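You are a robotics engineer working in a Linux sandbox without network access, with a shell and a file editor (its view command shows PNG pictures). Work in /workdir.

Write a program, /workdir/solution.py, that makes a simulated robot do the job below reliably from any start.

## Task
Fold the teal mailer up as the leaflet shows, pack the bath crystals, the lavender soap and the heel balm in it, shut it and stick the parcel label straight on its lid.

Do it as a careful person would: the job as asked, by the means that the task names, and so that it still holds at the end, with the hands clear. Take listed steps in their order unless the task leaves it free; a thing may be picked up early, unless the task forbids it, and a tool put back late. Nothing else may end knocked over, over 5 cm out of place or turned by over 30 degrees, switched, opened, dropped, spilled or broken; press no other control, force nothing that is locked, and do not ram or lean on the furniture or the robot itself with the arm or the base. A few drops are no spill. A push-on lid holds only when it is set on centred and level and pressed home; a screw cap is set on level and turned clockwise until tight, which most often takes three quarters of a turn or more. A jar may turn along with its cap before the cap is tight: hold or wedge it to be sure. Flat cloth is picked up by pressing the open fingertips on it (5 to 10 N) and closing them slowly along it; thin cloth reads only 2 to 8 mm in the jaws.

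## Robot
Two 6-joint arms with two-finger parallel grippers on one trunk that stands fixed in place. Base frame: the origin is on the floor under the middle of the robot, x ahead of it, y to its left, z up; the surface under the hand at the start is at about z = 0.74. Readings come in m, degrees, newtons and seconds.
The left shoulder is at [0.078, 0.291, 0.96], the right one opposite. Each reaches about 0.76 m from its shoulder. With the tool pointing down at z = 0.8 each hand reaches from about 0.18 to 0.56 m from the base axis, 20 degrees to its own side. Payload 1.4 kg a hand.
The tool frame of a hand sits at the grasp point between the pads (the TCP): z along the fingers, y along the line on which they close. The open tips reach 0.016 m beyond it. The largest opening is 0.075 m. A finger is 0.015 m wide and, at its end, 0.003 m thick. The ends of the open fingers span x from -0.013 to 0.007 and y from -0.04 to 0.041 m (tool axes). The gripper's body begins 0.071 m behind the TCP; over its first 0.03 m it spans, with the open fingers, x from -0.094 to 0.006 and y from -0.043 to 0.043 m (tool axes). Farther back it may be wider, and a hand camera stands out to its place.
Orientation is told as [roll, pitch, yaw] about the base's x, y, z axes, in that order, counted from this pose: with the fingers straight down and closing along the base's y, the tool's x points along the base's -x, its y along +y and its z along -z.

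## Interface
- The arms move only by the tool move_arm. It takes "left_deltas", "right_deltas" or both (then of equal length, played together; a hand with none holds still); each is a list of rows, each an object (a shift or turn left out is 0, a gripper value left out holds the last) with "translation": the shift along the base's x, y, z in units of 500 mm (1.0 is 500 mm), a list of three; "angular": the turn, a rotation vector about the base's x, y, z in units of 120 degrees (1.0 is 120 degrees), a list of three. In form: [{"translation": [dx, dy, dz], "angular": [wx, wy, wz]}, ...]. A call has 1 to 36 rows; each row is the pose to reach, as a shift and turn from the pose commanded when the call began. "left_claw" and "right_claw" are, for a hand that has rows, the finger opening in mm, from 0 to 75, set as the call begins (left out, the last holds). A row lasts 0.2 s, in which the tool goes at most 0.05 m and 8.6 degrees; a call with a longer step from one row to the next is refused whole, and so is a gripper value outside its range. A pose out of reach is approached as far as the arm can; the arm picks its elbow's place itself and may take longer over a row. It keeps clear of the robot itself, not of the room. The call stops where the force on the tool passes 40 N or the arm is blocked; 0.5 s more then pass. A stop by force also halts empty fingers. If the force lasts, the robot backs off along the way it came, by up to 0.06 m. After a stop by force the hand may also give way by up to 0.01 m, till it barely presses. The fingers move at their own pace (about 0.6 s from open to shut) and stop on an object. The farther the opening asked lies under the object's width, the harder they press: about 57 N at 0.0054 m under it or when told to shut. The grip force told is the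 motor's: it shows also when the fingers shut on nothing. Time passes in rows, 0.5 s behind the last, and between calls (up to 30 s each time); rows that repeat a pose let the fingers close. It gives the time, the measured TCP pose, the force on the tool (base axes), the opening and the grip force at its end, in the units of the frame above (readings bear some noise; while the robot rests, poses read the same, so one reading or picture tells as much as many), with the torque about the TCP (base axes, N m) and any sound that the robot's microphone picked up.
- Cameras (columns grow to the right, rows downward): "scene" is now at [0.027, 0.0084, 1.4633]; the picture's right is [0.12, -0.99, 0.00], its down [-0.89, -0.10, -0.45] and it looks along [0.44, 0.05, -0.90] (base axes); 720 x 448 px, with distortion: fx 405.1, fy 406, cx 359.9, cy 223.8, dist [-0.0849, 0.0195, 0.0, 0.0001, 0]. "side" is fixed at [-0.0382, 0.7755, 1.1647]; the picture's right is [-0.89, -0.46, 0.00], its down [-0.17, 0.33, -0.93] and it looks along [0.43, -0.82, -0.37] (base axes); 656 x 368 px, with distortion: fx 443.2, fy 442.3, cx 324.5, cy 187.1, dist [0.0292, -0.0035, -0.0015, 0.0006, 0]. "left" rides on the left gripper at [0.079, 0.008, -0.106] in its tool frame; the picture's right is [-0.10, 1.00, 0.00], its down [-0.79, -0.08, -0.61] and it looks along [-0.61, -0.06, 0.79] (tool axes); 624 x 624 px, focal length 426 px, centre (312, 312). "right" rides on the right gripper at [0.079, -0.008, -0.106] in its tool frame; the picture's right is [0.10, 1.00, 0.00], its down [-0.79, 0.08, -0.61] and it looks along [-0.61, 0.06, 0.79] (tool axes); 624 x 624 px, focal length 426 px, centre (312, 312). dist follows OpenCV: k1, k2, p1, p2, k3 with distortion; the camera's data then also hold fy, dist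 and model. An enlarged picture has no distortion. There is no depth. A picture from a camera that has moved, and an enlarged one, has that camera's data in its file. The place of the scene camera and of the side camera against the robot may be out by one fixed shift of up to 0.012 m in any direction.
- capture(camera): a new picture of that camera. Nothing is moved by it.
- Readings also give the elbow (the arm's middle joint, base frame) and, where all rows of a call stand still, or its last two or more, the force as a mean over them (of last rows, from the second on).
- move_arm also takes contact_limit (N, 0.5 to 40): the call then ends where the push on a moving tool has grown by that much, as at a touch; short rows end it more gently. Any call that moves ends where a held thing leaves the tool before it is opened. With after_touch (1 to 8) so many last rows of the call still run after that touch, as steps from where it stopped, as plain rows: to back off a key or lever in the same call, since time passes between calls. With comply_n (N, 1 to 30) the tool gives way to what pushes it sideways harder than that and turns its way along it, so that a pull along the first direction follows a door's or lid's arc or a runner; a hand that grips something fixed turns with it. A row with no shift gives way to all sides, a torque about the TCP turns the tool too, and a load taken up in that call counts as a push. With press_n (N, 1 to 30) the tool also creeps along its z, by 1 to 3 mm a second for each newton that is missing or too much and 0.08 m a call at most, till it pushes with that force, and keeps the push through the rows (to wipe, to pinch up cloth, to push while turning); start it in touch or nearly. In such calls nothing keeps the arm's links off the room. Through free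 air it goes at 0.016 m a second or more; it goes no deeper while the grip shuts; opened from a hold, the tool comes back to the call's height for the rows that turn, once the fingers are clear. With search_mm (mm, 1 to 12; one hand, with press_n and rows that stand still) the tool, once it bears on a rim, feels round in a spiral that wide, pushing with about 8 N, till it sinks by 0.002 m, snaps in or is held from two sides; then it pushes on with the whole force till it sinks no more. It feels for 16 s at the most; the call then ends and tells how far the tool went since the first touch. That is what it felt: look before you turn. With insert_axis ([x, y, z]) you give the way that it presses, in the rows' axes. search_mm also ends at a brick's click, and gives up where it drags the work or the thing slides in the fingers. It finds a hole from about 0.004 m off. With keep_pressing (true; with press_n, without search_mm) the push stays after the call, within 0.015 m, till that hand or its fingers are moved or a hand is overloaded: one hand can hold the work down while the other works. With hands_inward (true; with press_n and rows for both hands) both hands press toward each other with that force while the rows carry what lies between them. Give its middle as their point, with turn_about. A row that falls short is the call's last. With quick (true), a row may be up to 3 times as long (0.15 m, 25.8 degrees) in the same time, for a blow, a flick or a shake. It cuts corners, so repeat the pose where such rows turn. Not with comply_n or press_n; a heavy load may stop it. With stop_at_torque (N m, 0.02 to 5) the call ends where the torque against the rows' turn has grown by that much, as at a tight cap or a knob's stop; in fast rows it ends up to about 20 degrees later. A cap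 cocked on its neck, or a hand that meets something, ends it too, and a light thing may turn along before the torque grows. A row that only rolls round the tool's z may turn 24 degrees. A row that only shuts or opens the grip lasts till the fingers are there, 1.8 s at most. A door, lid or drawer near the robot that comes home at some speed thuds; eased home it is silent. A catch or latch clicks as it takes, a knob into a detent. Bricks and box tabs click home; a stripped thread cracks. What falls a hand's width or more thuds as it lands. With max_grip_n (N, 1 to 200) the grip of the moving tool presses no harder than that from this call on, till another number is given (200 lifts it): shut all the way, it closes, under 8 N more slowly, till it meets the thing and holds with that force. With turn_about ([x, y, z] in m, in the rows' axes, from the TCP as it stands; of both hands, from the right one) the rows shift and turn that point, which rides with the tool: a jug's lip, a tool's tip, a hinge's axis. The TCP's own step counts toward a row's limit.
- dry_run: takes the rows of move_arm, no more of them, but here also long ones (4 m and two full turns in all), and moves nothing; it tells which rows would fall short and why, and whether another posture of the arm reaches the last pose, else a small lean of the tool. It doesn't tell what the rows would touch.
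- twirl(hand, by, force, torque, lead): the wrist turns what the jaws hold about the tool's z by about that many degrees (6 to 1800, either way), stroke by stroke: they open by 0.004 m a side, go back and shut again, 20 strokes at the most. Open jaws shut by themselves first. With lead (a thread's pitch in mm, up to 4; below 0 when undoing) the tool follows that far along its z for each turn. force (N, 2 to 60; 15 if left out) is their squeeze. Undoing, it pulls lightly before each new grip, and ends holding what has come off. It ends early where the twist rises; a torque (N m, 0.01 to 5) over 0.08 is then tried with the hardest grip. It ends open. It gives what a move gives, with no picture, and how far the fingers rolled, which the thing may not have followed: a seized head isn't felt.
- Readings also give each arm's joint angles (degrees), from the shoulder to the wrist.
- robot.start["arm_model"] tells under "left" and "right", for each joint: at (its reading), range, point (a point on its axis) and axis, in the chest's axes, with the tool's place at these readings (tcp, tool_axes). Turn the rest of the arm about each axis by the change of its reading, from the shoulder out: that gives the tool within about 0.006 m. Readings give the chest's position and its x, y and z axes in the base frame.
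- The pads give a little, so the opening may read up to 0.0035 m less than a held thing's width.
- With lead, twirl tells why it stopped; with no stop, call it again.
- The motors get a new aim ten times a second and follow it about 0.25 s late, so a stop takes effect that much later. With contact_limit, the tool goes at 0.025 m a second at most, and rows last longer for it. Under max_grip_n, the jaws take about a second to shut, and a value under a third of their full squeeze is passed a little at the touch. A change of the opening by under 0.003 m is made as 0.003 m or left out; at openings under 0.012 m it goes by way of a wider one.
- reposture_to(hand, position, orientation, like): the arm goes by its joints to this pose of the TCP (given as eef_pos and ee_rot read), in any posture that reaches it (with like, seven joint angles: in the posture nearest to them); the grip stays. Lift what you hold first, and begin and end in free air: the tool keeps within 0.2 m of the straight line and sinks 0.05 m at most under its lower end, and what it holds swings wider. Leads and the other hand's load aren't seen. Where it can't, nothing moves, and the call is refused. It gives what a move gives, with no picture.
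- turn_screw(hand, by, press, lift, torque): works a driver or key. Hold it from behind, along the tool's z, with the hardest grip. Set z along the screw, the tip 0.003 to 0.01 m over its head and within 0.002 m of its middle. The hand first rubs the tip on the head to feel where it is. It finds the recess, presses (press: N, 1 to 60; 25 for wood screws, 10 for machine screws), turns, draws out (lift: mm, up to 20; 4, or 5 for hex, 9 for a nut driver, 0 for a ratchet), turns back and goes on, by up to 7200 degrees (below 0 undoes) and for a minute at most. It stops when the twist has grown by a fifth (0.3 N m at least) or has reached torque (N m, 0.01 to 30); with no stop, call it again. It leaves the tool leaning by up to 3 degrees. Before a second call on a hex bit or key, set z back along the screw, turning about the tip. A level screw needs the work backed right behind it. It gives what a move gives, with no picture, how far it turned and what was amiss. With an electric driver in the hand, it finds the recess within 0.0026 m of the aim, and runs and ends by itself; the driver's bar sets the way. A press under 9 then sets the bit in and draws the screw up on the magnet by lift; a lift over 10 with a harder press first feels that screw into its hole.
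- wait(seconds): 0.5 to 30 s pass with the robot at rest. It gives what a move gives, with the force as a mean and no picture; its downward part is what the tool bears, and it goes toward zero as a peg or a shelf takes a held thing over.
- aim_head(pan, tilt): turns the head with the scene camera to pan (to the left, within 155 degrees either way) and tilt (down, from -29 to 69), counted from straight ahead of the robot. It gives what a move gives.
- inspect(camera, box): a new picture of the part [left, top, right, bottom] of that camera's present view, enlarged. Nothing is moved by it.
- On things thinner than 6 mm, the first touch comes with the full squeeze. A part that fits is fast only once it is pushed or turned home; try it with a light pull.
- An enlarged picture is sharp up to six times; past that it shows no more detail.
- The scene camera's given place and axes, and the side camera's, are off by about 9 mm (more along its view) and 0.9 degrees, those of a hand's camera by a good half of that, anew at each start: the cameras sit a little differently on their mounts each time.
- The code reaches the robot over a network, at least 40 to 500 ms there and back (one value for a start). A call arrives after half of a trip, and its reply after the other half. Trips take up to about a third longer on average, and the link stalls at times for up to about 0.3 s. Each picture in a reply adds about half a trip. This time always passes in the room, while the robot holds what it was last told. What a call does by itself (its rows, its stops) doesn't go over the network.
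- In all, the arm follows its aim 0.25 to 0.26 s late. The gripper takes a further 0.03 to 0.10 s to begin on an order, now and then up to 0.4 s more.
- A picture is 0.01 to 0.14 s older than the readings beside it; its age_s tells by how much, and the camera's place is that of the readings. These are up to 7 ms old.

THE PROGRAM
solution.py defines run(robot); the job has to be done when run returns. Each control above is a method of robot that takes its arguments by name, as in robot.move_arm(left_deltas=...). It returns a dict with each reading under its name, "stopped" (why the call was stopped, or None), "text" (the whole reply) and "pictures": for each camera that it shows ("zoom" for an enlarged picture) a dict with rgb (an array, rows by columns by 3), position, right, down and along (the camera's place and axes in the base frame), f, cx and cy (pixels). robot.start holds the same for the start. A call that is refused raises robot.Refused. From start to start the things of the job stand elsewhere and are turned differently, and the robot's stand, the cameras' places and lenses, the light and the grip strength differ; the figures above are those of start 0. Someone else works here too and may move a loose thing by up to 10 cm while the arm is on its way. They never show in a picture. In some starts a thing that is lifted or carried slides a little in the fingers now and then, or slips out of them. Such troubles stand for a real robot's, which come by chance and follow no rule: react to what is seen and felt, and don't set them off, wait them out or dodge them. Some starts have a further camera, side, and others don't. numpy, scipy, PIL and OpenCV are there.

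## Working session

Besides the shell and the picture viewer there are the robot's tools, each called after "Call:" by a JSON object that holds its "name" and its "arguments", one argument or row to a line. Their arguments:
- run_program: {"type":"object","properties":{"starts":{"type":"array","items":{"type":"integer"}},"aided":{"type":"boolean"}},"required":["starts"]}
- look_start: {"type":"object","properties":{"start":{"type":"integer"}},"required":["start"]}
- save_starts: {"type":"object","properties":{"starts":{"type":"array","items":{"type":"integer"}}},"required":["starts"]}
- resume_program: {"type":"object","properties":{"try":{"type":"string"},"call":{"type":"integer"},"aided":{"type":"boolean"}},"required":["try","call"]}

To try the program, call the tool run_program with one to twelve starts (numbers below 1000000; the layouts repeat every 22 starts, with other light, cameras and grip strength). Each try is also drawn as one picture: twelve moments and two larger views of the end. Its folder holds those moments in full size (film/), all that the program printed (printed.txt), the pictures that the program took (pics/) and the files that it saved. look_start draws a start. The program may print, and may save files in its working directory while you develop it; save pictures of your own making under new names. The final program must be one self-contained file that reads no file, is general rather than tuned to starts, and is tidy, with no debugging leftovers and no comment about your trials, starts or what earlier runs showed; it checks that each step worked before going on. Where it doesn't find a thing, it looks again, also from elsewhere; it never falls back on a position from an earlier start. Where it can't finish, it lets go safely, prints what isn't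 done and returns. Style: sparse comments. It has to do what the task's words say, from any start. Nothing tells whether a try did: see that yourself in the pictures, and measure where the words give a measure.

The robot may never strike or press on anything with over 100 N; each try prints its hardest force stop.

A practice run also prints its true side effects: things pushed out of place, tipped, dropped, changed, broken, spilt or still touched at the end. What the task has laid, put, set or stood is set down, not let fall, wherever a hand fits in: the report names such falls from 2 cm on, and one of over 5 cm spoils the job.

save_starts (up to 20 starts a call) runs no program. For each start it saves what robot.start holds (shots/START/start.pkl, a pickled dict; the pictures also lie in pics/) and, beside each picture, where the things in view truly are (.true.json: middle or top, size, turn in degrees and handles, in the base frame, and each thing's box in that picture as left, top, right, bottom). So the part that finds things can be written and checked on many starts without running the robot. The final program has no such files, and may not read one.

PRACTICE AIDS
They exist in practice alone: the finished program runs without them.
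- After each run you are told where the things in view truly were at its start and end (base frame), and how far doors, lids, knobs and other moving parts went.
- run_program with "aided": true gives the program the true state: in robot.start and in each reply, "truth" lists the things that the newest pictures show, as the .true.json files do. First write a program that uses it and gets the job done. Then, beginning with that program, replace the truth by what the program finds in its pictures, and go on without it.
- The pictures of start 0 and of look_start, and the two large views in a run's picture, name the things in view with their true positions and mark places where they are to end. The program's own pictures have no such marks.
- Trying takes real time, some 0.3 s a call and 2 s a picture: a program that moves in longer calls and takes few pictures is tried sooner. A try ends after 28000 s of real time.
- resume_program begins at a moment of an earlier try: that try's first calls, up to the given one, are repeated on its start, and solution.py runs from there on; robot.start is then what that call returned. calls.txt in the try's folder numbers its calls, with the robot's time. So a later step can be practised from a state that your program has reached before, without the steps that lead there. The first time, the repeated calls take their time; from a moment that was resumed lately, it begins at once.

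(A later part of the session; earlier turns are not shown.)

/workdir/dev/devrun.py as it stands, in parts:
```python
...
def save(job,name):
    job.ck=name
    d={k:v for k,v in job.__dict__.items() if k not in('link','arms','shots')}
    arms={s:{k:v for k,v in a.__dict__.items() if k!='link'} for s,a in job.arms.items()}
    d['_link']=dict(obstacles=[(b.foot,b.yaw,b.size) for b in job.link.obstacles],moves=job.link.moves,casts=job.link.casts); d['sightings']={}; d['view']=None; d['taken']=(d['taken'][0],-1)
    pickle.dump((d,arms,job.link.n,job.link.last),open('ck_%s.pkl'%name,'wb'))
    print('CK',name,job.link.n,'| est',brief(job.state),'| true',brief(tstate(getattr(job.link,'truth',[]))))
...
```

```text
truly, at the end (base frame, m): teal mailer middle [0.4, -0.003, 0.741], turned -89.0 degrees; bath crystals middle [0.403, 0.031, 0.751], turned -178.0 degrees; teal mailer inside top [0.404, -0.003, 0.743], turned -89.0 degrees; lavender soap middle [0.402, -0.035, 0.751], turned -180.0 degrees; heel balm middle [0.406, 0.029, 0.767], turned -177.0 degrees; parcel label middle [0.403, -0.016, 0.805], turned -88.0 degrees; teal mailer right wall top middle [0.402, -0.098, 0.805], turned to 89.6 degrees (shut 90.0, open 0.0); teal mailer right front ear middle [0.369, -0.099, 0.772], turned to 89.5 degrees (shut 90.0, open 0.0); teal mailer right outer wall middle [0.402, -0.101, 0.773], turned to 89.6 degrees (shut 90.0, open 0.0); teal mailer left wall top middle [0.398, 0.092, 0.805], turned to 87.1 degrees (shut 90.0, open 0.0); teal mailer right inner wall middle [0.402, -0.094, 0.774], turned to 89.7 degrees (shut 90.0, open 0.0); teal mailer left front ear middle [0.365, 0.092, 0.772], turned to 89.5 degrees (shut 90.0, open 0.0); teal mailer right lid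 wing middle [0.402, -0.089, 0.779], turned to 92.9 degrees (shut 90.0, open 0.0); teal mailer left outer wall middle [0.398, 0.096, 0.773], turned to 89.6 degrees (shut 90.0, open 0.0); teal mailer right back ear middle [0.434, -0.097, 0.771], turned to 89.5 degrees (shut 90.0, open 0.0); teal mailer left inner wall middle [0.398, 0.089, 0.774], turned to 92.3 degrees (shut 90.0, open 0.0)
truly, parts that move: teal mailer left front ear turns from 90 (shut) to 0 (open) degrees: -0 at the start, -14.6 to 151.2 on the way, 89.5 at the end; teal mailer left outer wall turns from 90 (shut) to 0 (open) degrees: -0 at the start, -0.1 to 90.4 on the way, 89.6 at the end; teal mailer left wall top turns from 90 (shut) to 0 (open) degrees: 0 at the start, 0 to 94.3 on the way, 87.1 at the end; teal mailer left inner wall turns from 90 (shut) to 0 (open) degrees: 0 at the start, 0 to 110.4 on the way, 92.3 at the end; teal mailer front wall turns from 90 (shut) to 0 (open) degrees: 0 at the start, 0 to 141.9 on the way, 89.4 at the end; teal mailer left back ear turns from 90 (shut) to 0 (open) degrees: 0 at the start, 0 to 157.9 on the way, 89.5 at the end; teal mailer back wall turns from 90 (shut) to 0 (open) degrees: -0 at the start, -0 to 91.2 on the way, 90.8 at the end; teal mailer right front ear turns from 90 (shut) to 0 (open) degrees: -0 at the start, -14.6 to 151.5 on the way, 89.5 at the end

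start 242: the program ran to its end; ended at 1790 s after 847 calls; force stops 0; side effects: none; picture: runs/117_start242/film.png
truly, at the start (base frame, m): teal mailer middle [0.346, 0.034, 0.741], turned -94.0 degrees; bath crystals middle [0.48, 0.276, 0.748], turned -140.0 degrees; teal mailer inside top [0.349, 0.034, 0.743], turned -94.0 degrees; lavender soap middle [0.408, 0.399, 0.748], turned 60.0 degrees; heel balm middle [0.299, -0.25, 0.748], turned -10.0 degrees; parcel label middle [0.506, -0.309, 0.815], turned -117.0 degrees; teal mailer left wall top middle [0.356, 0.199, 0.741], turned to 0.0 degrees (shut 90.0, open 0.0); teal mailer left outer wall middle [0.353, 0.164, 0.741], turned to -0.0 degrees (shut 90.0, open 0.0); teal mailer left inner wall middle [0.358, 0.233, 0.741], turned to 0.0 degrees (shut 90.0, open 0.0); teal mailer left front ear middle [0.264, 0.16, 0.741], turned to -0.0 degrees (shut 90.0, open 0.0); teal mailer left back ear middle [0.442, 0.15, 0.741], turned to 0.0 degrees (shut 90.0, open 0.0); teal mailer right outer wall middle [0.338, -0.096, 0.741], turned to -0.0 degrees (shut 90.0, open 0.0); teal mailer right wall top middle [0.335, -0.131, 0.741], turned to 0.0 degrees (shut 90.0, open 0.0); teal mailer right inner wall middle [0.333, -0.165, 0.741], turned to 0.0 degrees (shut 90.0, open 0.0); teal mailer right front ear middle [0.249, -0.081, 0.741], turned to -0.0 degrees (shut 90.0, open 0.0); teal mailer right back ear middle [0.427, -0.092, 0.741], turned to 0.0 degrees (shut 90.0, open 0.0)
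truly, at the end (base frame, m): teal mailer middle [0.386, -0.005, 0.741], turned -92.0 degrees; bath crystals middle [0.39, 0.03, 0.751], turned 176.0 degrees; teal mailer inside top [0.39, -0.005, 0.743], turned -92.0 degrees; lavender soap middle [0.385, -0.039, 0.751], turned -3.0 degrees; heel balm middle [0.391, 0.027, 0.767], turned -3.0 degrees; parcel label middle [0.386, -0.023, 0.805], turned -93.0 degrees; label feeder middle [0.536, -0.324, 0.777], turned -117.0 degrees; teal mailer right wall top middle [0.382, -0.1, 0.805], turned to 88.6 degrees (shut 90.0, open 0.0); teal mailer left wall top middle [0.389, 0.09, 0.805], turned to 88.0 degrees (shut 90.0, open 0.0); teal mailer right front ear middle [0.349, -0.099, 0.772], turned to 89.5 degrees (shut 90.0, open 0.0); teal mailer left front ear middle [0.356, 0.091, 0.772], turned to 89.5 degrees (shut 90.0, open 0.0); teal mailer right outer wall middle [0.382, -0.104, 0.773], turned to 89.6 degrees (shut 90.0, open 0.0); teal mailer left outer wall middle [0.389, 0.093, 0.773], turned to 89.6 degrees (shut 90.0, open 0.0); teal mailer right inner wall middle [0.382, -0.097, 0.774], turned to 90.7 degrees (shut 90.0, open 0.0); teal mailer right lid wing middle [0.383, -0.091, 0.779], turned to 93.8 degrees (shut 90.0, open 0.0); teal mailer left inner wall middle [0.389, 0.086, 0.774], turned to 91.4 degrees (shut 90.0, open 0.0)
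truly, parts that move: teal mailer left wall top turns from 90 (shut) to 0 (open) degrees: 0 at the start, 0 to 98.6 on the way, 88 at the end; teal mailer left outer wall turns from 90 (shut) to 0 (open) degrees: -0 at the start, -0.1 to 90.4 on the way, 89.6 at the end; teal mailer left inner wall turns from 90 (shut) to 0 (open) degrees: 0 at the start, 0 to 110 on the way, 91.4 at the end; teal mailer left front ear turns from 90 (shut) to 0 (open) degrees: -0 at the start, -23.2 to 151.8 on the way, 89.5 at the end; teal mailer left back ear turns from 90 (shut) to 0 (open) degrees: 0 at the start, 0 to 156.4 on the way, 89.5 at the end; teal mailer right outer wall turns from 90 (shut) to 0 (open) degrees: -0 at the start, -0.1 to 90.4 on the way, 89.6 at the end; teal mailer right wall top turns from 90 (shut) to 0 (open) degrees: 0 at the start, 0 to 98.6 on the way, 88.6 at the end; teal mailer right inner wall turns from 90 (shut) to 0 (open) degrees: 0 at the start, 0 to 108.3 on the way, 90.7 at the end

start 243: the program ran to its end; ended at 1728 s after 886 calls; force stops 0; side effects: none; picture: runs/117_start243/film.png
truly, at the start (base frame, m): teal mailer middle [0.469, -0.024, 0.742], turned -88.0 degrees; bath crystals middle [0.651, 0.196, 0.748], turned 172.0 degrees; teal mailer inside top [0.473, -0.024, 0.743], turned -88.0 degrees; lavender soap middle [0.399, 0.314, 0.748], turned 39.0 degrees; heel balm middle [0.417, -0.327, 0.748], turned 36.0 degrees; parcel label middle [0.643, -0.302, 0.815], turned -100.0 degrees; teal mailer left front ear middle [0.376, 0.094, 0.742], turned to -0.0 degrees (shut 90.0, open 0.0); teal mailer front wall middle [0.379, -0.028, 0.742], turned to 0.0 degrees (shut 90.0, open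 0.0); teal mailer left outer wall middle [0.465, 0.106, 0.742], turned to -0.0 degrees (shut 90.0, open 0.0); teal mailer left wall top middle [0.463, 0.14, 0.742], turned to 0.0 degrees (shut 90.0, open 0.0); teal mailer left inner wall middle [0.462, 0.175, 0.741], turned to 0.0 degrees (shut 90.0, open 0.0); teal mailer right front ear middle [0.385, -0.149, 0.742], turned to -0.0 degrees (shut 90.0, open 0.0); teal mailer left back ear middle [0.554, 0.1, 0.742], turned to 0.0 degrees (shut 90.0, open 0.0); teal mailer right outer wall middle [0.474, -0.154, 0.741], turned to -0.0 degrees (shut 90.0, open 0.0); teal mailer back wall middle [0.56, -0.021, 0.741], turned to 0.0 degrees (shut 90.0, open 0.0); teal mailer right inner wall middle [0.477, -0.223, 0.741], turned to 0.0 degrees (shut 90.0, open 0.0)
truly, at the end (base frame, m): teal mailer middle [0.386, 0.007, 0.741], turned -86.0 degrees; bath crystals middle [0.386, 0.037, 0.751], turned -175.0 degrees; teal mailer inside top [0.39, 0.007, 0.743], turned -86.0 degrees; lavender soap middle [0.391, -0.029, 0.751], turned 4.0 degrees; heel balm middle [0.385, 0.033, 0.767], turned 6.0 degrees; parcel label middle [0.395, -0.011, 0.805], turned -85.0 degrees; teal mailer right wall top middle [0.394, -0.088, 0.805], turned to 89.9 degrees (shut 90.0, open 0.0); teal mailer right front ear middle [0.361, -0.091, 0.772], turned to 89.5 degrees (shut 90.0, open 0.0); teal mailer left wall top middle [0.379, 0.102, 0.805], turned to 88.0 degrees (shut 90.0, open 0.0); teal mailer right outer wall middle [0.394, -0.091, 0.773], turned to 89.6 degrees (shut 90.0, open 0.0); teal mailer left front ear middle [0.346, 0.099, 0.772], turned to 89.5 degrees (shut 90.0, open 0.0); teal mailer right inner wall middle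 [0.393, -0.084, 0.774], turned to 89.4 degrees (shut 90.0, open 0.0); teal mailer right lid wing middle [0.394, -0.079, 0.779], turned to 91.6 degrees (shut 90.0, open 0.0); teal mailer left outer wall middle [0.379, 0.105, 0.773], turned to 89.6 degrees (shut 90.0, open 0.0); teal mailer left inner wall middle [0.379, 0.098, 0.774], turned to 91.3 degrees (shut 90.0, open 0.0); teal mailer right back ear middle [0.426, -0.085, 0.771], turned to 89.5 degrees (shut 90.0, open 0.0)
truly, parts that move: teal mailer left front ear turns from 90 (shut) to 0 (open) degrees: -0 at the start, -25.8 to 151.3 on the way, 89.5 at the end; teal mailer front wall turns from 90 (shut) to 0 (open) degrees: 0 at the start, 0 to 145.6 on the way, 89.4 at the end; teal mailer left outer wall turns from 90 (shut) to 0 (open) degrees: -0 at the start, -0.1 to 90.4 on the way, 89.6 at the end; teal mailer left wall top turns from 90 (shut) to 0 (open) degrees: 0 at the start, 0 to 98.4 on the way, 88 at the end; teal mailer left inner wall turns from 90 (shut) to 0 (open) degrees: 0 at the start, 0 to 110.4 on the way, 91.3 at the end; teal mailer right front ear turns from 90 (shut) to 0 (open) degrees: -0 at the start, -25.8 to 151.6 on the way, 89.5 at the end; teal mailer left back ear turns from 90 (shut) to 0 (open) degrees: 0 at the start, 0 to 157.5 on the way, 89.5 at the end; teal mailer right outer wall turns from 90 (shut) to 0 (open) degrees: -0 at the start, -0.1 to 90.4 on the way, 89.6 at the end

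start 244: the program ran to its end; ended at 2127 s after 895 calls; force stops 0; side effects: none; picture: runs/117_start244/film.png
truly, at the start (base frame, m): teal mailer middle [0.46, -0.075, 0.741], turned -110.0 degrees; bath crystals middle [0.606, 0.224, 0.748], turned -6.0 degrees; teal mailer inside top [0.463, -0.077, 0.743], turned -110.0 degrees; lavender soap middle [0.464, 0.207, 0.748], turned 101.0 degrees; heel balm middle [0.33, -0.368, 0.748], turned -67.0 degrees; parcel label middle [0.554, -0.35, 0.815], turned -91.0 degrees; teal mailer right front ear middle [0.335, -0.16, 0.741], turned to -0.0 degrees (shut 90.0, open 0.0); teal mailer right inner wall middle [0.393, -0.263, 0.741], turned to 0.0 degrees (shut 90.0, open 0.0); teal mailer right wall top middle [0.404, -0.231, 0.741], turned to 0.0 degrees (shut 90.0, open 0.0); teal mailer right outer wall middle [0.416, -0.198, 0.741], turned to -0.0 degrees (shut 90.0, open 0.0); teal mailer right back ear middle [0.503, -0.219, 0.741], turned to 0.0 degrees (shut 90.0, open 0.0); teal mailer front wall middle [0.375, -0.045, 0.741], turned to 0.0 degrees (shut 90.0, open 0.0); teal mailer back wall middle [0.545, -0.106, 0.741], turned to -0.0 degrees (shut 90.0, open 0.0); label feeder middle [0.587, -0.35, 0.777], turned -91.0 degrees; teal mailer right lid wing middle [0.592, -0.24, 0.741], turned to 0.0 degrees (shut 90.0, open 0.0); teal mailer left front ear middle [0.416, 0.069, 0.741], turned to -0.0 degrees (shut 90.0, open 0.0)
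truly, at the end (base frame, m): teal mailer middle [0.384, 0.006, 0.741], turned -91.0 degrees; bath crystals middle [0.386, 0.037, 0.751], turned -2.0 degrees; teal mailer inside top [0.388, 0.006, 0.743], turned -91.0 degrees; lavender soap middle [0.389, -0.029, 0.751], turned 179.0 degrees; heel balm middle [0.387, 0.037, 0.767], turned -1.0 degrees; parcel label middle [0.389, -0.008, 0.805], turned -91.0 degrees; label feeder middle [0.587, -0.35, 0.777], turned -91.0 degrees; teal mailer left wall top middle [0.385, 0.101, 0.805], turned to 88.2 degrees (shut 90.0, open 0.0); teal mailer right wall top middle [0.382, -0.089, 0.805], turned to 89.3 degrees (shut 90.0, open 0.0); teal mailer left front ear middle [0.352, 0.101, 0.772], turned to 89.5 degrees (shut 90.0, open 0.0); teal mailer right front ear middle [0.349, -0.089, 0.772], turned to 89.5 degrees (shut 90.0, open 0.0); teal mailer left outer wall middle [0.385, 0.104, 0.773], turned to 89.6 degrees (shut 90.0, open 0.0); teal mailer right outer wall middle [0.382, -0.093, 0.773], turned to 89.6 degrees (shut 90.0, open 0.0); teal mailer left inner wall middle [0.385, 0.097, 0.774], turned to 91.1 degrees (shut 90.0, open 0.0); teal mailer left lid wing middle [0.386, 0.091, 0.779], turned to 94.1 degrees (shut 90.0, open 0.0); teal mailer right inner wall middle [0.382, -0.086, 0.774], turned to 90.1 degrees (shut 90.0, open 0.0)
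truly, parts that move: teal mailer right front ear turns from 90 (shut) to 0 (open) degrees: -0 at the start, -25.7 to 151.2 on the way, 89.5 at the end; teal mailer right inner wall turns from 90 (shut) to 0 (open) degrees: 0 at the start, 0 to 108 on the way, 90.1 at the end; teal mailer right wall top turns from 90 (shut) to 0 (open) degrees: 0 at the start, 0 to 99.3 on the way, 89.3 at the end; teal mailer right outer wall turns from 90 (shut) to 0 (open) degrees: -0 at the start, -0.1 to 90.4 on the way, 89.6 at the end; teal mailer right back ear turns from 90 (shut) to 0 (open) degrees: 0 at the start, 0 to 159 on the way, 89.5 at the end; teal mailer front wall turns from 90 (shut) to 0 (open) degrees: 0 at the start, 0 to 145.6 on the way, 89.4 at the end; teal mailer back wall turns from 90 (shut) to 0 (open) degrees: -0 at the start, -0 to 91.2 on the way, 90.8 at the end; teal mailer right lid wing turns from 90 (shut) to 0 (open) degrees: 0 at the start, 0 to 154.4 on the way, 92.3 at the end

start 245: the program ran to its end; ended at 1766 s after 874 calls; force stops 0; side effects: none; picture: runs/117_start245/film.png
truly, at the start (base frame, m): teal mailer middle [0.436, 0.048, 0.741], turned -120.0 degrees; bath crystals middle [0.625, 0.349, 0.748], turned -175.0 degrees; teal mailer inside top [0.44, 0.046, 0.743], turned -120.0 degrees; lavender soap middle [0.386, 0.401, 0.748], turned 61.0 degrees; heel balm middle [0.376, -0.28, 0.748], turned 94.0 degrees; parcel label middle [0.518, -0.328, 0.815], turned -87.0 degrees; teal mailer right inner wall middle [0.336, -0.123, 0.741], turned to 0.0 degrees (shut 90.0, open 0.0); teal mailer right wall top middle [0.353, -0.094, 0.741], turned to 0.0 degrees (shut 90.0, open 0.0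); teal mailer right outer wall middle [0.371, -0.064, 0.741], turned to -0.0 degrees (shut 90.0, open 0.0); teal mailer right front ear middle [0.298, -0.011, 0.741], turned to -0.0 degrees (shut 90.0, open 0.0); teal mailer right back ear middle [0.452, -0.101, 0.741], turned to 0.0 degrees (shut 90.0, open 0.0); teal mailer front wall middle [0.359, 0.094, 0.741], turned to 0.0 degrees (shut 90.0, open 0.0); teal mailer left front ear middle [0.421, 0.198, 0.741], turned to -0.0 degrees (shut 90.0, open 0.0); teal mailer right lid wing middle [0.536, -0.138, 0.741], turned to 0.0 degrees (shut 90.0, open 0.0); teal mailer back wall middle [0.515, 0.003, 0.741], turned to -0.0 degrees (shut 90.0, open 0.0); teal mailer left outer wall middle [0.502, 0.161, 0.741], turned to -0.0 degrees (shut 90.0, open 0.0)
truly, at the end (base frame, m): teal mailer middle [0.395, -0.006, 0.741], turned -88.0 degrees; bath crystals middle [0.393, 0.027, 0.751], turned -178.0 degrees; teal mailer inside top [0.399, -0.006, 0.743], turned -88.0 degrees; lavender soap middle [0.396, -0.038, 0.751], turned 2.0 degrees; heel balm middle [0.399, 0.025, 0.767], turned -177.0 degrees; parcel label middle [0.396, -0.02, 0.805], turned -88.0 degrees; label feeder middle [0.551, -0.327, 0.777], turned -87.0 degrees; teal mailer right wall top middle [0.398, -0.101, 0.805], turned to 90.1 degrees (shut 90.0, open 0.0); teal mailer right front ear middle [0.365, -0.102, 0.772], turned to 89.5 degrees (shut 90.0, open 0.0); teal mailer left wall top middle [0.391, 0.089, 0.805], turned to 86.9 degrees (shut 90.0, open 0.0); teal mailer right outer wall middle [0.398, -0.104, 0.773], turned to 89.6 degrees (shut 90.0, open 0.0); teal mailer left front ear middle [0.358, 0.088, 0.772], turned to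 89.5 degrees (shut 90.0, open 0.0); teal mailer right inner wall middle [0.398, -0.097, 0.773], turned to 89.2 degrees (shut 90.0, open 0.0); teal mailer left outer wall middle [0.391, 0.093, 0.773], turned to 89.6 degrees (shut 90.0, open 0.0); teal mailer right lid wing middle [0.399, -0.091, 0.779], turned to 93.7 degrees (shut 90.0, open 0.0); teal mailer left inner wall middle [0.392, 0.086, 0.774], turned to 92.4 degrees (shut 90.0, open 0.0)
truly, parts that move: teal mailer right inner wall turns from 90 (shut) to 0 (open) degrees: 0 at the start, 0 to 108.2 on the way, 89.2 at the end; teal mailer right wall top turns from 90 (shut) to 0 (open) degrees: 0 at the start, 0 to 99.4 on the way, 90.1 at the end; teal mailer right outer wall turns from 90 (shut) to 0 (open) degrees: -0 at the start, -0.1 to 90.4 on the way, 89.6 at the end; teal mailer right front ear turns from 90 (shut) to 0 (open) degrees: -0 at the start, -23.9 to 151.3 on the way, 89.5 at the end; teal mailer right back ear turns from 90 (shut) to 0 (open) degrees: 0 at the start, 0 to 156.9 on the way, 89.5 at the end; teal mailer front wall turns from 90 (shut) to 0 (open) degrees: 0 at the start, 0 to 144.9 on the way, 89.4 at the end; teal mailer left front ear turns from 90 (shut) to 0 (open) degrees: -0 at the start, -23.9 to 151.6 on the way, 89.5 at the end; teal mailer right lid wing turns from 90 (shut) to 0 (open) degrees: 0 at the start, 0 to 156.8 on the way, 93.7 at the end

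start 246: the program ran to its end; ended at 1762 s after 860 calls; force stops 0; side effects: none; picture: runs/117_start246/film.png
truly, at the start (base frame, m): teal mailer middle [0.464, 0.092, 0.741], turned -56.0 degrees; bath crystals middle [0.656, 0.384, 0.748], turned 33.0 degrees; teal mailer inside top [0.468, 0.095, 0.743], turned -56.0 degrees; lavender soap middle [0.532, 0.431, 0.748], turned -21.0 degrees; heel balm middle [0.447, -0.185, 0.748], turned -79.0 degrees; parcel label middle [0.682, -0.272, 0.815], turned -62.0 degrees; teal mailer left inner wall middle [0.352, 0.257, 0.741], turned to 0.0 degrees (shut 90.0, open 0.0); teal mailer left wall top middle [0.371, 0.228, 0.741], turned to 0.0 degrees (shut 90.0, open 0.0); teal mailer left outer wall middle [0.391, 0.2, 0.741], turned to -0.0 degrees (shut 90.0, open 0.0); teal mailer left back ear middle [0.469, 0.243, 0.741], turned to 0.0 degrees (shut 90.0, open 0.0)
truly, at the end (base frame, m): teal mailer middle [0.397, 0.0, 0.741], turned -90.0 degrees; bath crystals middle [0.398, 0.034, 0.751], turned 1.0 degrees; teal mailer inside top [0.401, 0.0, 0.743], turned -90.0 degrees; lavender soap middle [0.402, -0.033, 0.751], turned 1.0 degrees; heel balm middle [0.402, 0.032, 0.767], turned -178.0 degrees; parcel label middle [0.401, -0.014, 0.805], turned -89.0 degrees; teal mailer right wall top middle [0.398, -0.096, 0.805], turned to 90.3 degrees (shut 90.0, open 0.0); teal mailer right front ear middle [0.365, -0.096, 0.772], turned to 89.5 degrees (shut 90.0, open 0.0); teal mailer left wall top middle [0.397, 0.095, 0.805], turned to 88.4 degrees (shut 90.0, open 0.0); teal mailer right outer wall middle [0.398, -0.099, 0.773], turned to 89.6 degrees (shut 90.0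, open 0.0); teal mailer left front ear middle [0.364, 0.095, 0.772], turned to 89.5 degrees (shut 90.0, open 0.0); teal mailer right inner wall middle [0.398, -0.092, 0.773], turned to 89.1 degrees (shut 90.0, open 0.0); teal mailer right lid wing middle [0.399, -0.088, 0.779], turned to 89.4 degrees (shut 90.0, open 0.0); teal mailer left outer wall middle [0.397, 0.098, 0.773], turned to 89.6 degrees (shut 90.0, open 0.0); teal mailer right back ear middle [0.43, -0.095, 0.771], turned to 89.5 degrees (shut 90.0, open 0.0); teal mailer left inner wall middle [0.397, 0.091, 0.774], turned to 91.0 degrees (shut 90.0, open 0.0)
truly, parts that move: teal mailer left inner wall turns from 90 (shut) to 0 (open) degrees: 0 at the start, 0 to 111 on the way, 91 at the end; teal mailer left wall top turns from 90 (shut) to 0 (open) degrees: 0 at the start, 0 to 98.9 on the way, 88.4 at the end; teal mailer left outer wall turns from 90 (shut) to 0 (open) degrees: -0 at the start, -0.1 to 90.4 on the way, 89.6 at the end; teal mailer left back ear turns from 90 (shut) to 0 (open) degrees: 0 at the start, 0 to 157.2 on the way, 89.5 at the end; teal mailer left front ear turns from 90 (shut) to 0 (open) degrees: -0 at the start, -20.9 to 151.9 on the way, 89.5 at the end; teal mailer left lid wing turns from 90 (shut) to 0 (open) degrees: 0 at the start, 0 to 154.7 on the way, 90.4 at the end; teal mailer back wall turns from 90 (shut) to 0 (open) degrees: -0 at the start, -0.1 to 91.2 on the way, 90.8 at the end; teal mailer front wall turns from 90 (shut) to 0 (open) degrees: 0 at the start, 0 to 143.9 on the way, 89.4 at the end

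start 247: the program ran to its end; ended at 1746 s after 845 calls; force stops 0; side effects: none; picture: runs/117_start247/film.png
truly, at the start (base frame, m): teal mailer middle [0.426, 0.035, 0.741], turned -93.0 degrees; bath crystals middle [0.585, 0.248, 0.748], turned -57.0 degrees; teal mailer inside top [0.43, 0.034, 0.743], turned -93.0 degrees; lavender soap middle [0.321, 0.247, 0.748], turned 111.0 degrees; heel balm middle [0.381, -0.253, 0.748], turned -150.0 degrees; parcel label middle [0.454, -0.389, 0.815], turned -111.0 degrees; teal mailer right front ear middle [0.331, -0.082, 0.741], turned to -0.0 degrees (shut 90.0, open 0.0); teal mailer right wall top middle [0.417, -0.13, 0.741], turned to 0.0 degrees (shut 90.0, open 0.0); teal mailer right outer wall middle [0.419, -0.095, 0.741], turned to -0.0 degrees (shut 90.0, open 0.0); teal mailer right inner wall middle [0.416, -0.164, 0.741], turned to 0.0 degrees (shut 90.0, open 0.0); teal mailer front wall middle [0.336, 0.039, 0.741], turned to 0.0 degrees (shut 90.0, open 0.0); teal mailer left front ear middle [0.343, 0.16, 0.741], turned to -0.0 degrees (shut 90.0, open 0.0); teal mailer right back ear middle [0.509, -0.091, 0.741], turned to 0.0 degrees (shut 90.0, open 0.0); teal mailer left outer wall middle [0.432, 0.165, 0.741], turned to -0.0 degrees (shut 90.0, open 0.0); teal mailer left wall top middle [0.434, 0.199, 0.741], turned to 0.0 degrees (shut 90.0, open 0.0); teal mailer left inner wall middle [0.436, 0.234, 0.741], turned to 0.0 degrees (shut 90.0, open 0.0)
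truly, at the end (base frame, m): teal mailer middle [0.397, -0.002, 0.741], turned -89.0 degrees; bath crystals middle [0.397, 0.032, 0.751], turned 0.0 degrees; teal mailer inside top [0.401, -0.002, 0.743], turned -89.0 degrees; lavender soap middle [0.396, -0.035, 0.751], turned -180.0 degrees; heel balm middle [0.401, 0.029, 0.767], turned -180.0 degrees; parcel label middle [0.397, -0.021, 0.804], turned -89.0 degrees; label feeder middle [0.485, -0.4, 0.777], turned -111.0 degrees; teal mailer right wall top middle [0.398, -0.097, 0.805], turned to 89.0 degrees (shut 90.0, open 0.0); teal mailer right front ear middle [0.365, -0.097, 0.772], turned to 89.5 degrees (shut 90.0, open 0.0); teal mailer left wall top middle [0.396, 0.093, 0.805], turned to 88.8 degrees (shut 90.0, open 0.0); teal mailer right outer wall middle [0.398, -0.101, 0.773], turned to 89.6 degrees (shut 90.0, open 0.0); teal mailer left front ear middle [0.363, 0.093, 0.772], turned to 89.5 degrees (shut 90.0, open 0.0); teal mailer right inner wall middle [0.398, -0.093, 0.774], turned to 90.3 degrees (shut 90.0, open 0.0); teal mailer right lid wing middle [0.399, -0.088, 0.779], turned to 91.5 degrees (shut 90.0, open 0.0); teal mailer left outer wall middle [0.396, 0.097, 0.773], turned to 89.6 degrees (shut 90.0, open 0.0); teal mailer right back ear middle [0.43, -0.097, 0.771], turned to 89.5 degrees (shut 90.0, open 0.0)
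truly, parts that move: teal mailer right front ear turns from 90 (shut) to 0 (open) degrees: -0 at the start, -21.6 to 152 on the way, 89.5 at the end; teal mailer right wall top turns from 90 (shut) to 0 (open) degrees: 0 at the start, 0 to 99.4 on the way, 89 at the end; teal mailer right outer wall turns from 90 (shut) to 0 (open) degrees: -0 at the start, -0.1 to 90.4 on the way, 89.6 at the end; teal mailer right inner wall turns from 90 (shut) to 0 (open) degrees: 0 at the start, 0 to 106.5 on the way, 90.3 at the end; teal mailer front wall turns from 90 (shut) to 0 (open) degrees: 0 at the start, 0 to 144.1 on the way, 89.4 at the end; teal mailer left front ear turns from 90 (shut) to 0 (open) degrees: -0 at the start, -21.6 to 151.5 on the way, 89.5 at the end; teal mailer right back ear turns from 90 (shut) to 0 (open) degrees: 0 at the start, 0 to 157.5 on the way, 89.5 at the end; teal mailer left outer wall turns from 90 (shut) to 0 (open) degrees: -0 at the start, -0.1 to 90.4 on the way, 89.6 at the end
```

```bash
cd /workdir; cmp solution.py dev/final_117.py && cmp solution.py runs/117_start247/solution.py && echo same; cat runs/117_start*/printed.txt | wc -c; grep -nE "truth|pickle|open\(|\.note|aided|start ?[0-9]+" solution.py; grep -n "print(\|#" solution.py | cut -c1-150; python - <<'E'
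from PIL import Image, ImageDraw
import glob
W=Image.new('RGB',(1560,1040))
key=lambda f:int(f.split('/')[-1].split('_')[0])
for i,n in enumerate(range(236,248)):
    z=Image.open(sorted(glob.glob(f'runs/117_start{n}/pics/*_zoom.png'),key=key)[-1]); z=z.resize((320,int(320*z.height/z.width)))
    s=Image.open(sorted(glob.glob(f'runs/117_start{n}/pics/*_left.png'),key=key)[-1]).crop((130,40,490,420)).rotate(180).resize((200,211))
    x,y=520*(i%3),260*(i//3); W.paste(z,(x,y+16)); W.paste(s,(x+320,y+16)); ImageDraw.Draw(W).text((x+4,y+2),str(n),fill='white')
W.save('/tmp/ends.png')
E
```

```text
same
0
1119:                        place[0] = max(place[0], .402)  # any nearer, the hand may meet the trunk
1457:# Strips (u from, u to, half width) that the mailer and the hands take up: just over the table, and up to the feeder's top.
1462:# Where (v) a carton may go in the box so that the lid's wings find the floor free.
1799:        print(f'Stopped: {trouble}. Not done: {", ".join(todo)}.')
```

View /tmp/ends.png

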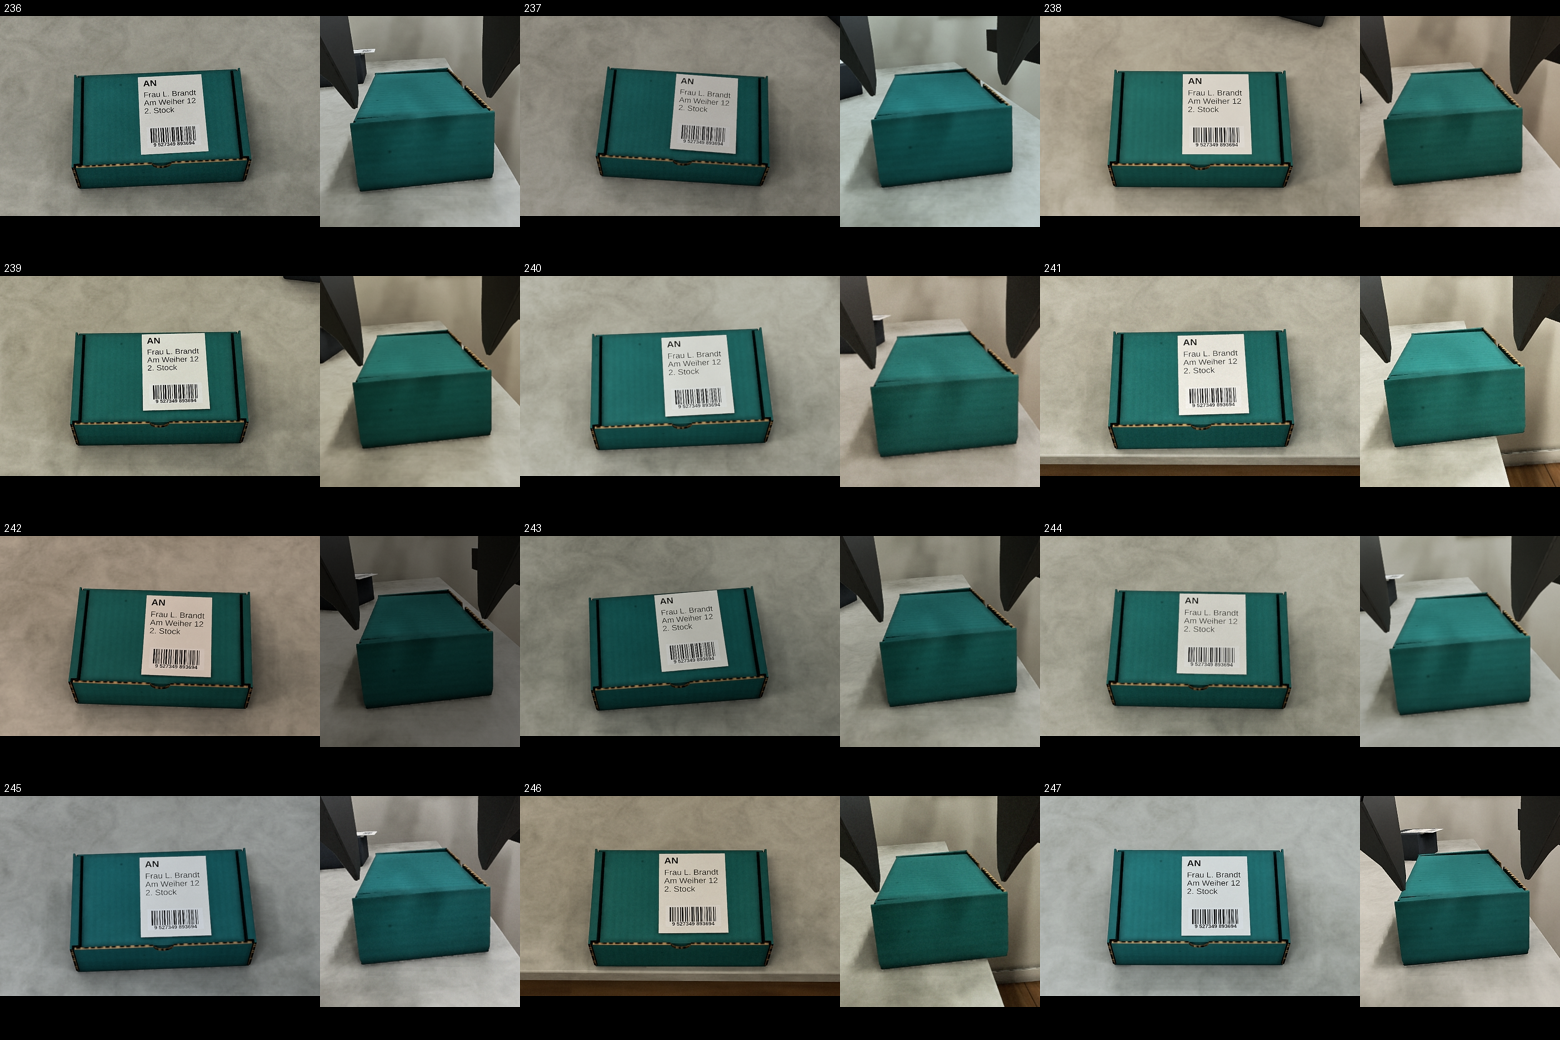

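```bash
cd /workdir && ls -l --time-style=full-iso solution.py dev/final_117.py && cmp solution.py dev/final_117.py && echo identical; ls -ldt --time-style=full-iso */ | head -8; ls -ldt --time-style=full-iso tries/* runs/* 2>/dev/null | head -30
```

```text
-rw-r--r-- 1 agent agent 87951 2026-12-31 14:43:41.988729955 +0000 dev/final_117.py
-rw-r--r-- 1 agent agent 87951 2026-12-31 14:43:41.867598418 +0000 solution.py
identical
drwxr-xr-x 200 agent agent 4096 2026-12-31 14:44:44.335580909 +0000 runs/
drwxr-xr-x   4 agent agent 4096 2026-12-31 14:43:41.987583709 +0000 dev/
drwxr-xr-x   2 agent agent 4096 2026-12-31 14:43:41.972539735 +0000 __pycache__/
drwxr-xr-x  64 agent agent 4096 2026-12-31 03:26:03.703665996 +0000 shots/
drwxr-xr-x   2 agent agent 4096 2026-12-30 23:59:31.426412368 +0000 src/
drwxr-xr-x   2 agent agent 4096 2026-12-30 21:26:04.808635978 +0000 pics/
drwxr-xr-x   3 agent agent 4096 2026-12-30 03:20:52.974477026 +0000 start0/
drwxr-xr-x 4 agent agent 4096 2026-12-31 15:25:09.467471999 +0000 runs/117_start244
drwxr-xr-x 4 agent agent 4096 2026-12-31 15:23:21.479476848 +0000 runs/117_start241
drwxr-xr-x 4 agent agent 4096 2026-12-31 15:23:04.915477592 +0000 runs/117_start239
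drwxr-xr-x 4 agent agent 4096 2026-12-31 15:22:34.871478942 +0000 runs/117_start236
drwxr-xr-x 4 agent agent 4096 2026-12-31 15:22:30.391479143 +0000 runs/117_start237
drwxr-xr-x 4 agent agent 4096 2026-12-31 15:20:22.303484895 +0000 runs/117_start242
drwxr-xr-x 4 agent agent 4096 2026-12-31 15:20:18.951485046 +0000 runs/117_start245
drwxr-xr-x 4 agent agent 4096 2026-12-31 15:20:06.699485596 +0000 runs/117_start246
drwxr-xr-x 4 agent agent 4096 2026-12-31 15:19:27.267487367 +0000 runs/117_start238
drwxr-xr-x 4 agent agent 4096 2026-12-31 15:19:15.491487896 +0000 runs/117_start247
drwxr-xr-x 4 agent agent 4096 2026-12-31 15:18:52.819488914 +0000 runs/117_start243
drwxr-xr-x 4 agent agent 4096 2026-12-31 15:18:20.059490385 +0000 runs/117_start240
drwxr-xr-x 4 agent agent 4096 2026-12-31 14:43:27.779584347 +0000 runs/116_start234
drwxr-xr-x 4 agent agent 4096 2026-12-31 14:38:41.419597207 +0000 runs/115_start230
drwxr-xr-x 4 agent agent 4096 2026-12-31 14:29:08.739622925 +0000 runs/114_start230
drwxr-xr-x 4 agent agent 4096 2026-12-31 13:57:37.547707857 +0000 runs/113_start234
drwxr-xr-x 4 agent agent 4096 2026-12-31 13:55:45.723712879 +0000 runs/112_start234
drwxr-xr-x 4 agent agent 4096 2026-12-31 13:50:05.715728148 +0000 runs/111_start234
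drwxr-xr-x 4 agent agent 4096 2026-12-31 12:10:22.150253232 +0000 runs/110_start232
drwxr-xr-x 4 agent agent 4096 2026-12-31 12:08:31.958258181 +0000 runs/110_start224
drwxr-xr-x 4 agent agent 4096 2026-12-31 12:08:11.998259077 +0000 runs/110_start231
drwxr-xr-x 4 agent agent 4096 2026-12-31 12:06:50.194262751 +0000 runs/110_start228
drwxr-xr-x 4 agent agent 4096 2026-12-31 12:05:03.882267526 +0000 runs/110_start230
drwxr-xr-x 4 agent agent 4096 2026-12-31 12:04:44.266268406 +0000 runs/110_start225
drwxr-xr-x 4 agent agent 4096 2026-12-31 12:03:48.414270915 +0000 runs/110_start226
drwxr-xr-x 4 agent agent 4096 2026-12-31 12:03:25.458271946 +0000 runs/110_start229
drwxr-xr-x 4 agent agent 4096 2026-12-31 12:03:15.518272392 +0000 runs/110_start227
drwxr-xr-x 4 agent agent 4096 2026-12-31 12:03:06.062272817 +0000 runs/110_start235
drwxr-xr-x 4 agent agent 4096 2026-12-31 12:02:54.042273357 +0000 runs/110_start233
drwxr-xr-x 4 agent agent 4096 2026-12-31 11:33:59.762351241 +0000 runs/110_start234
```

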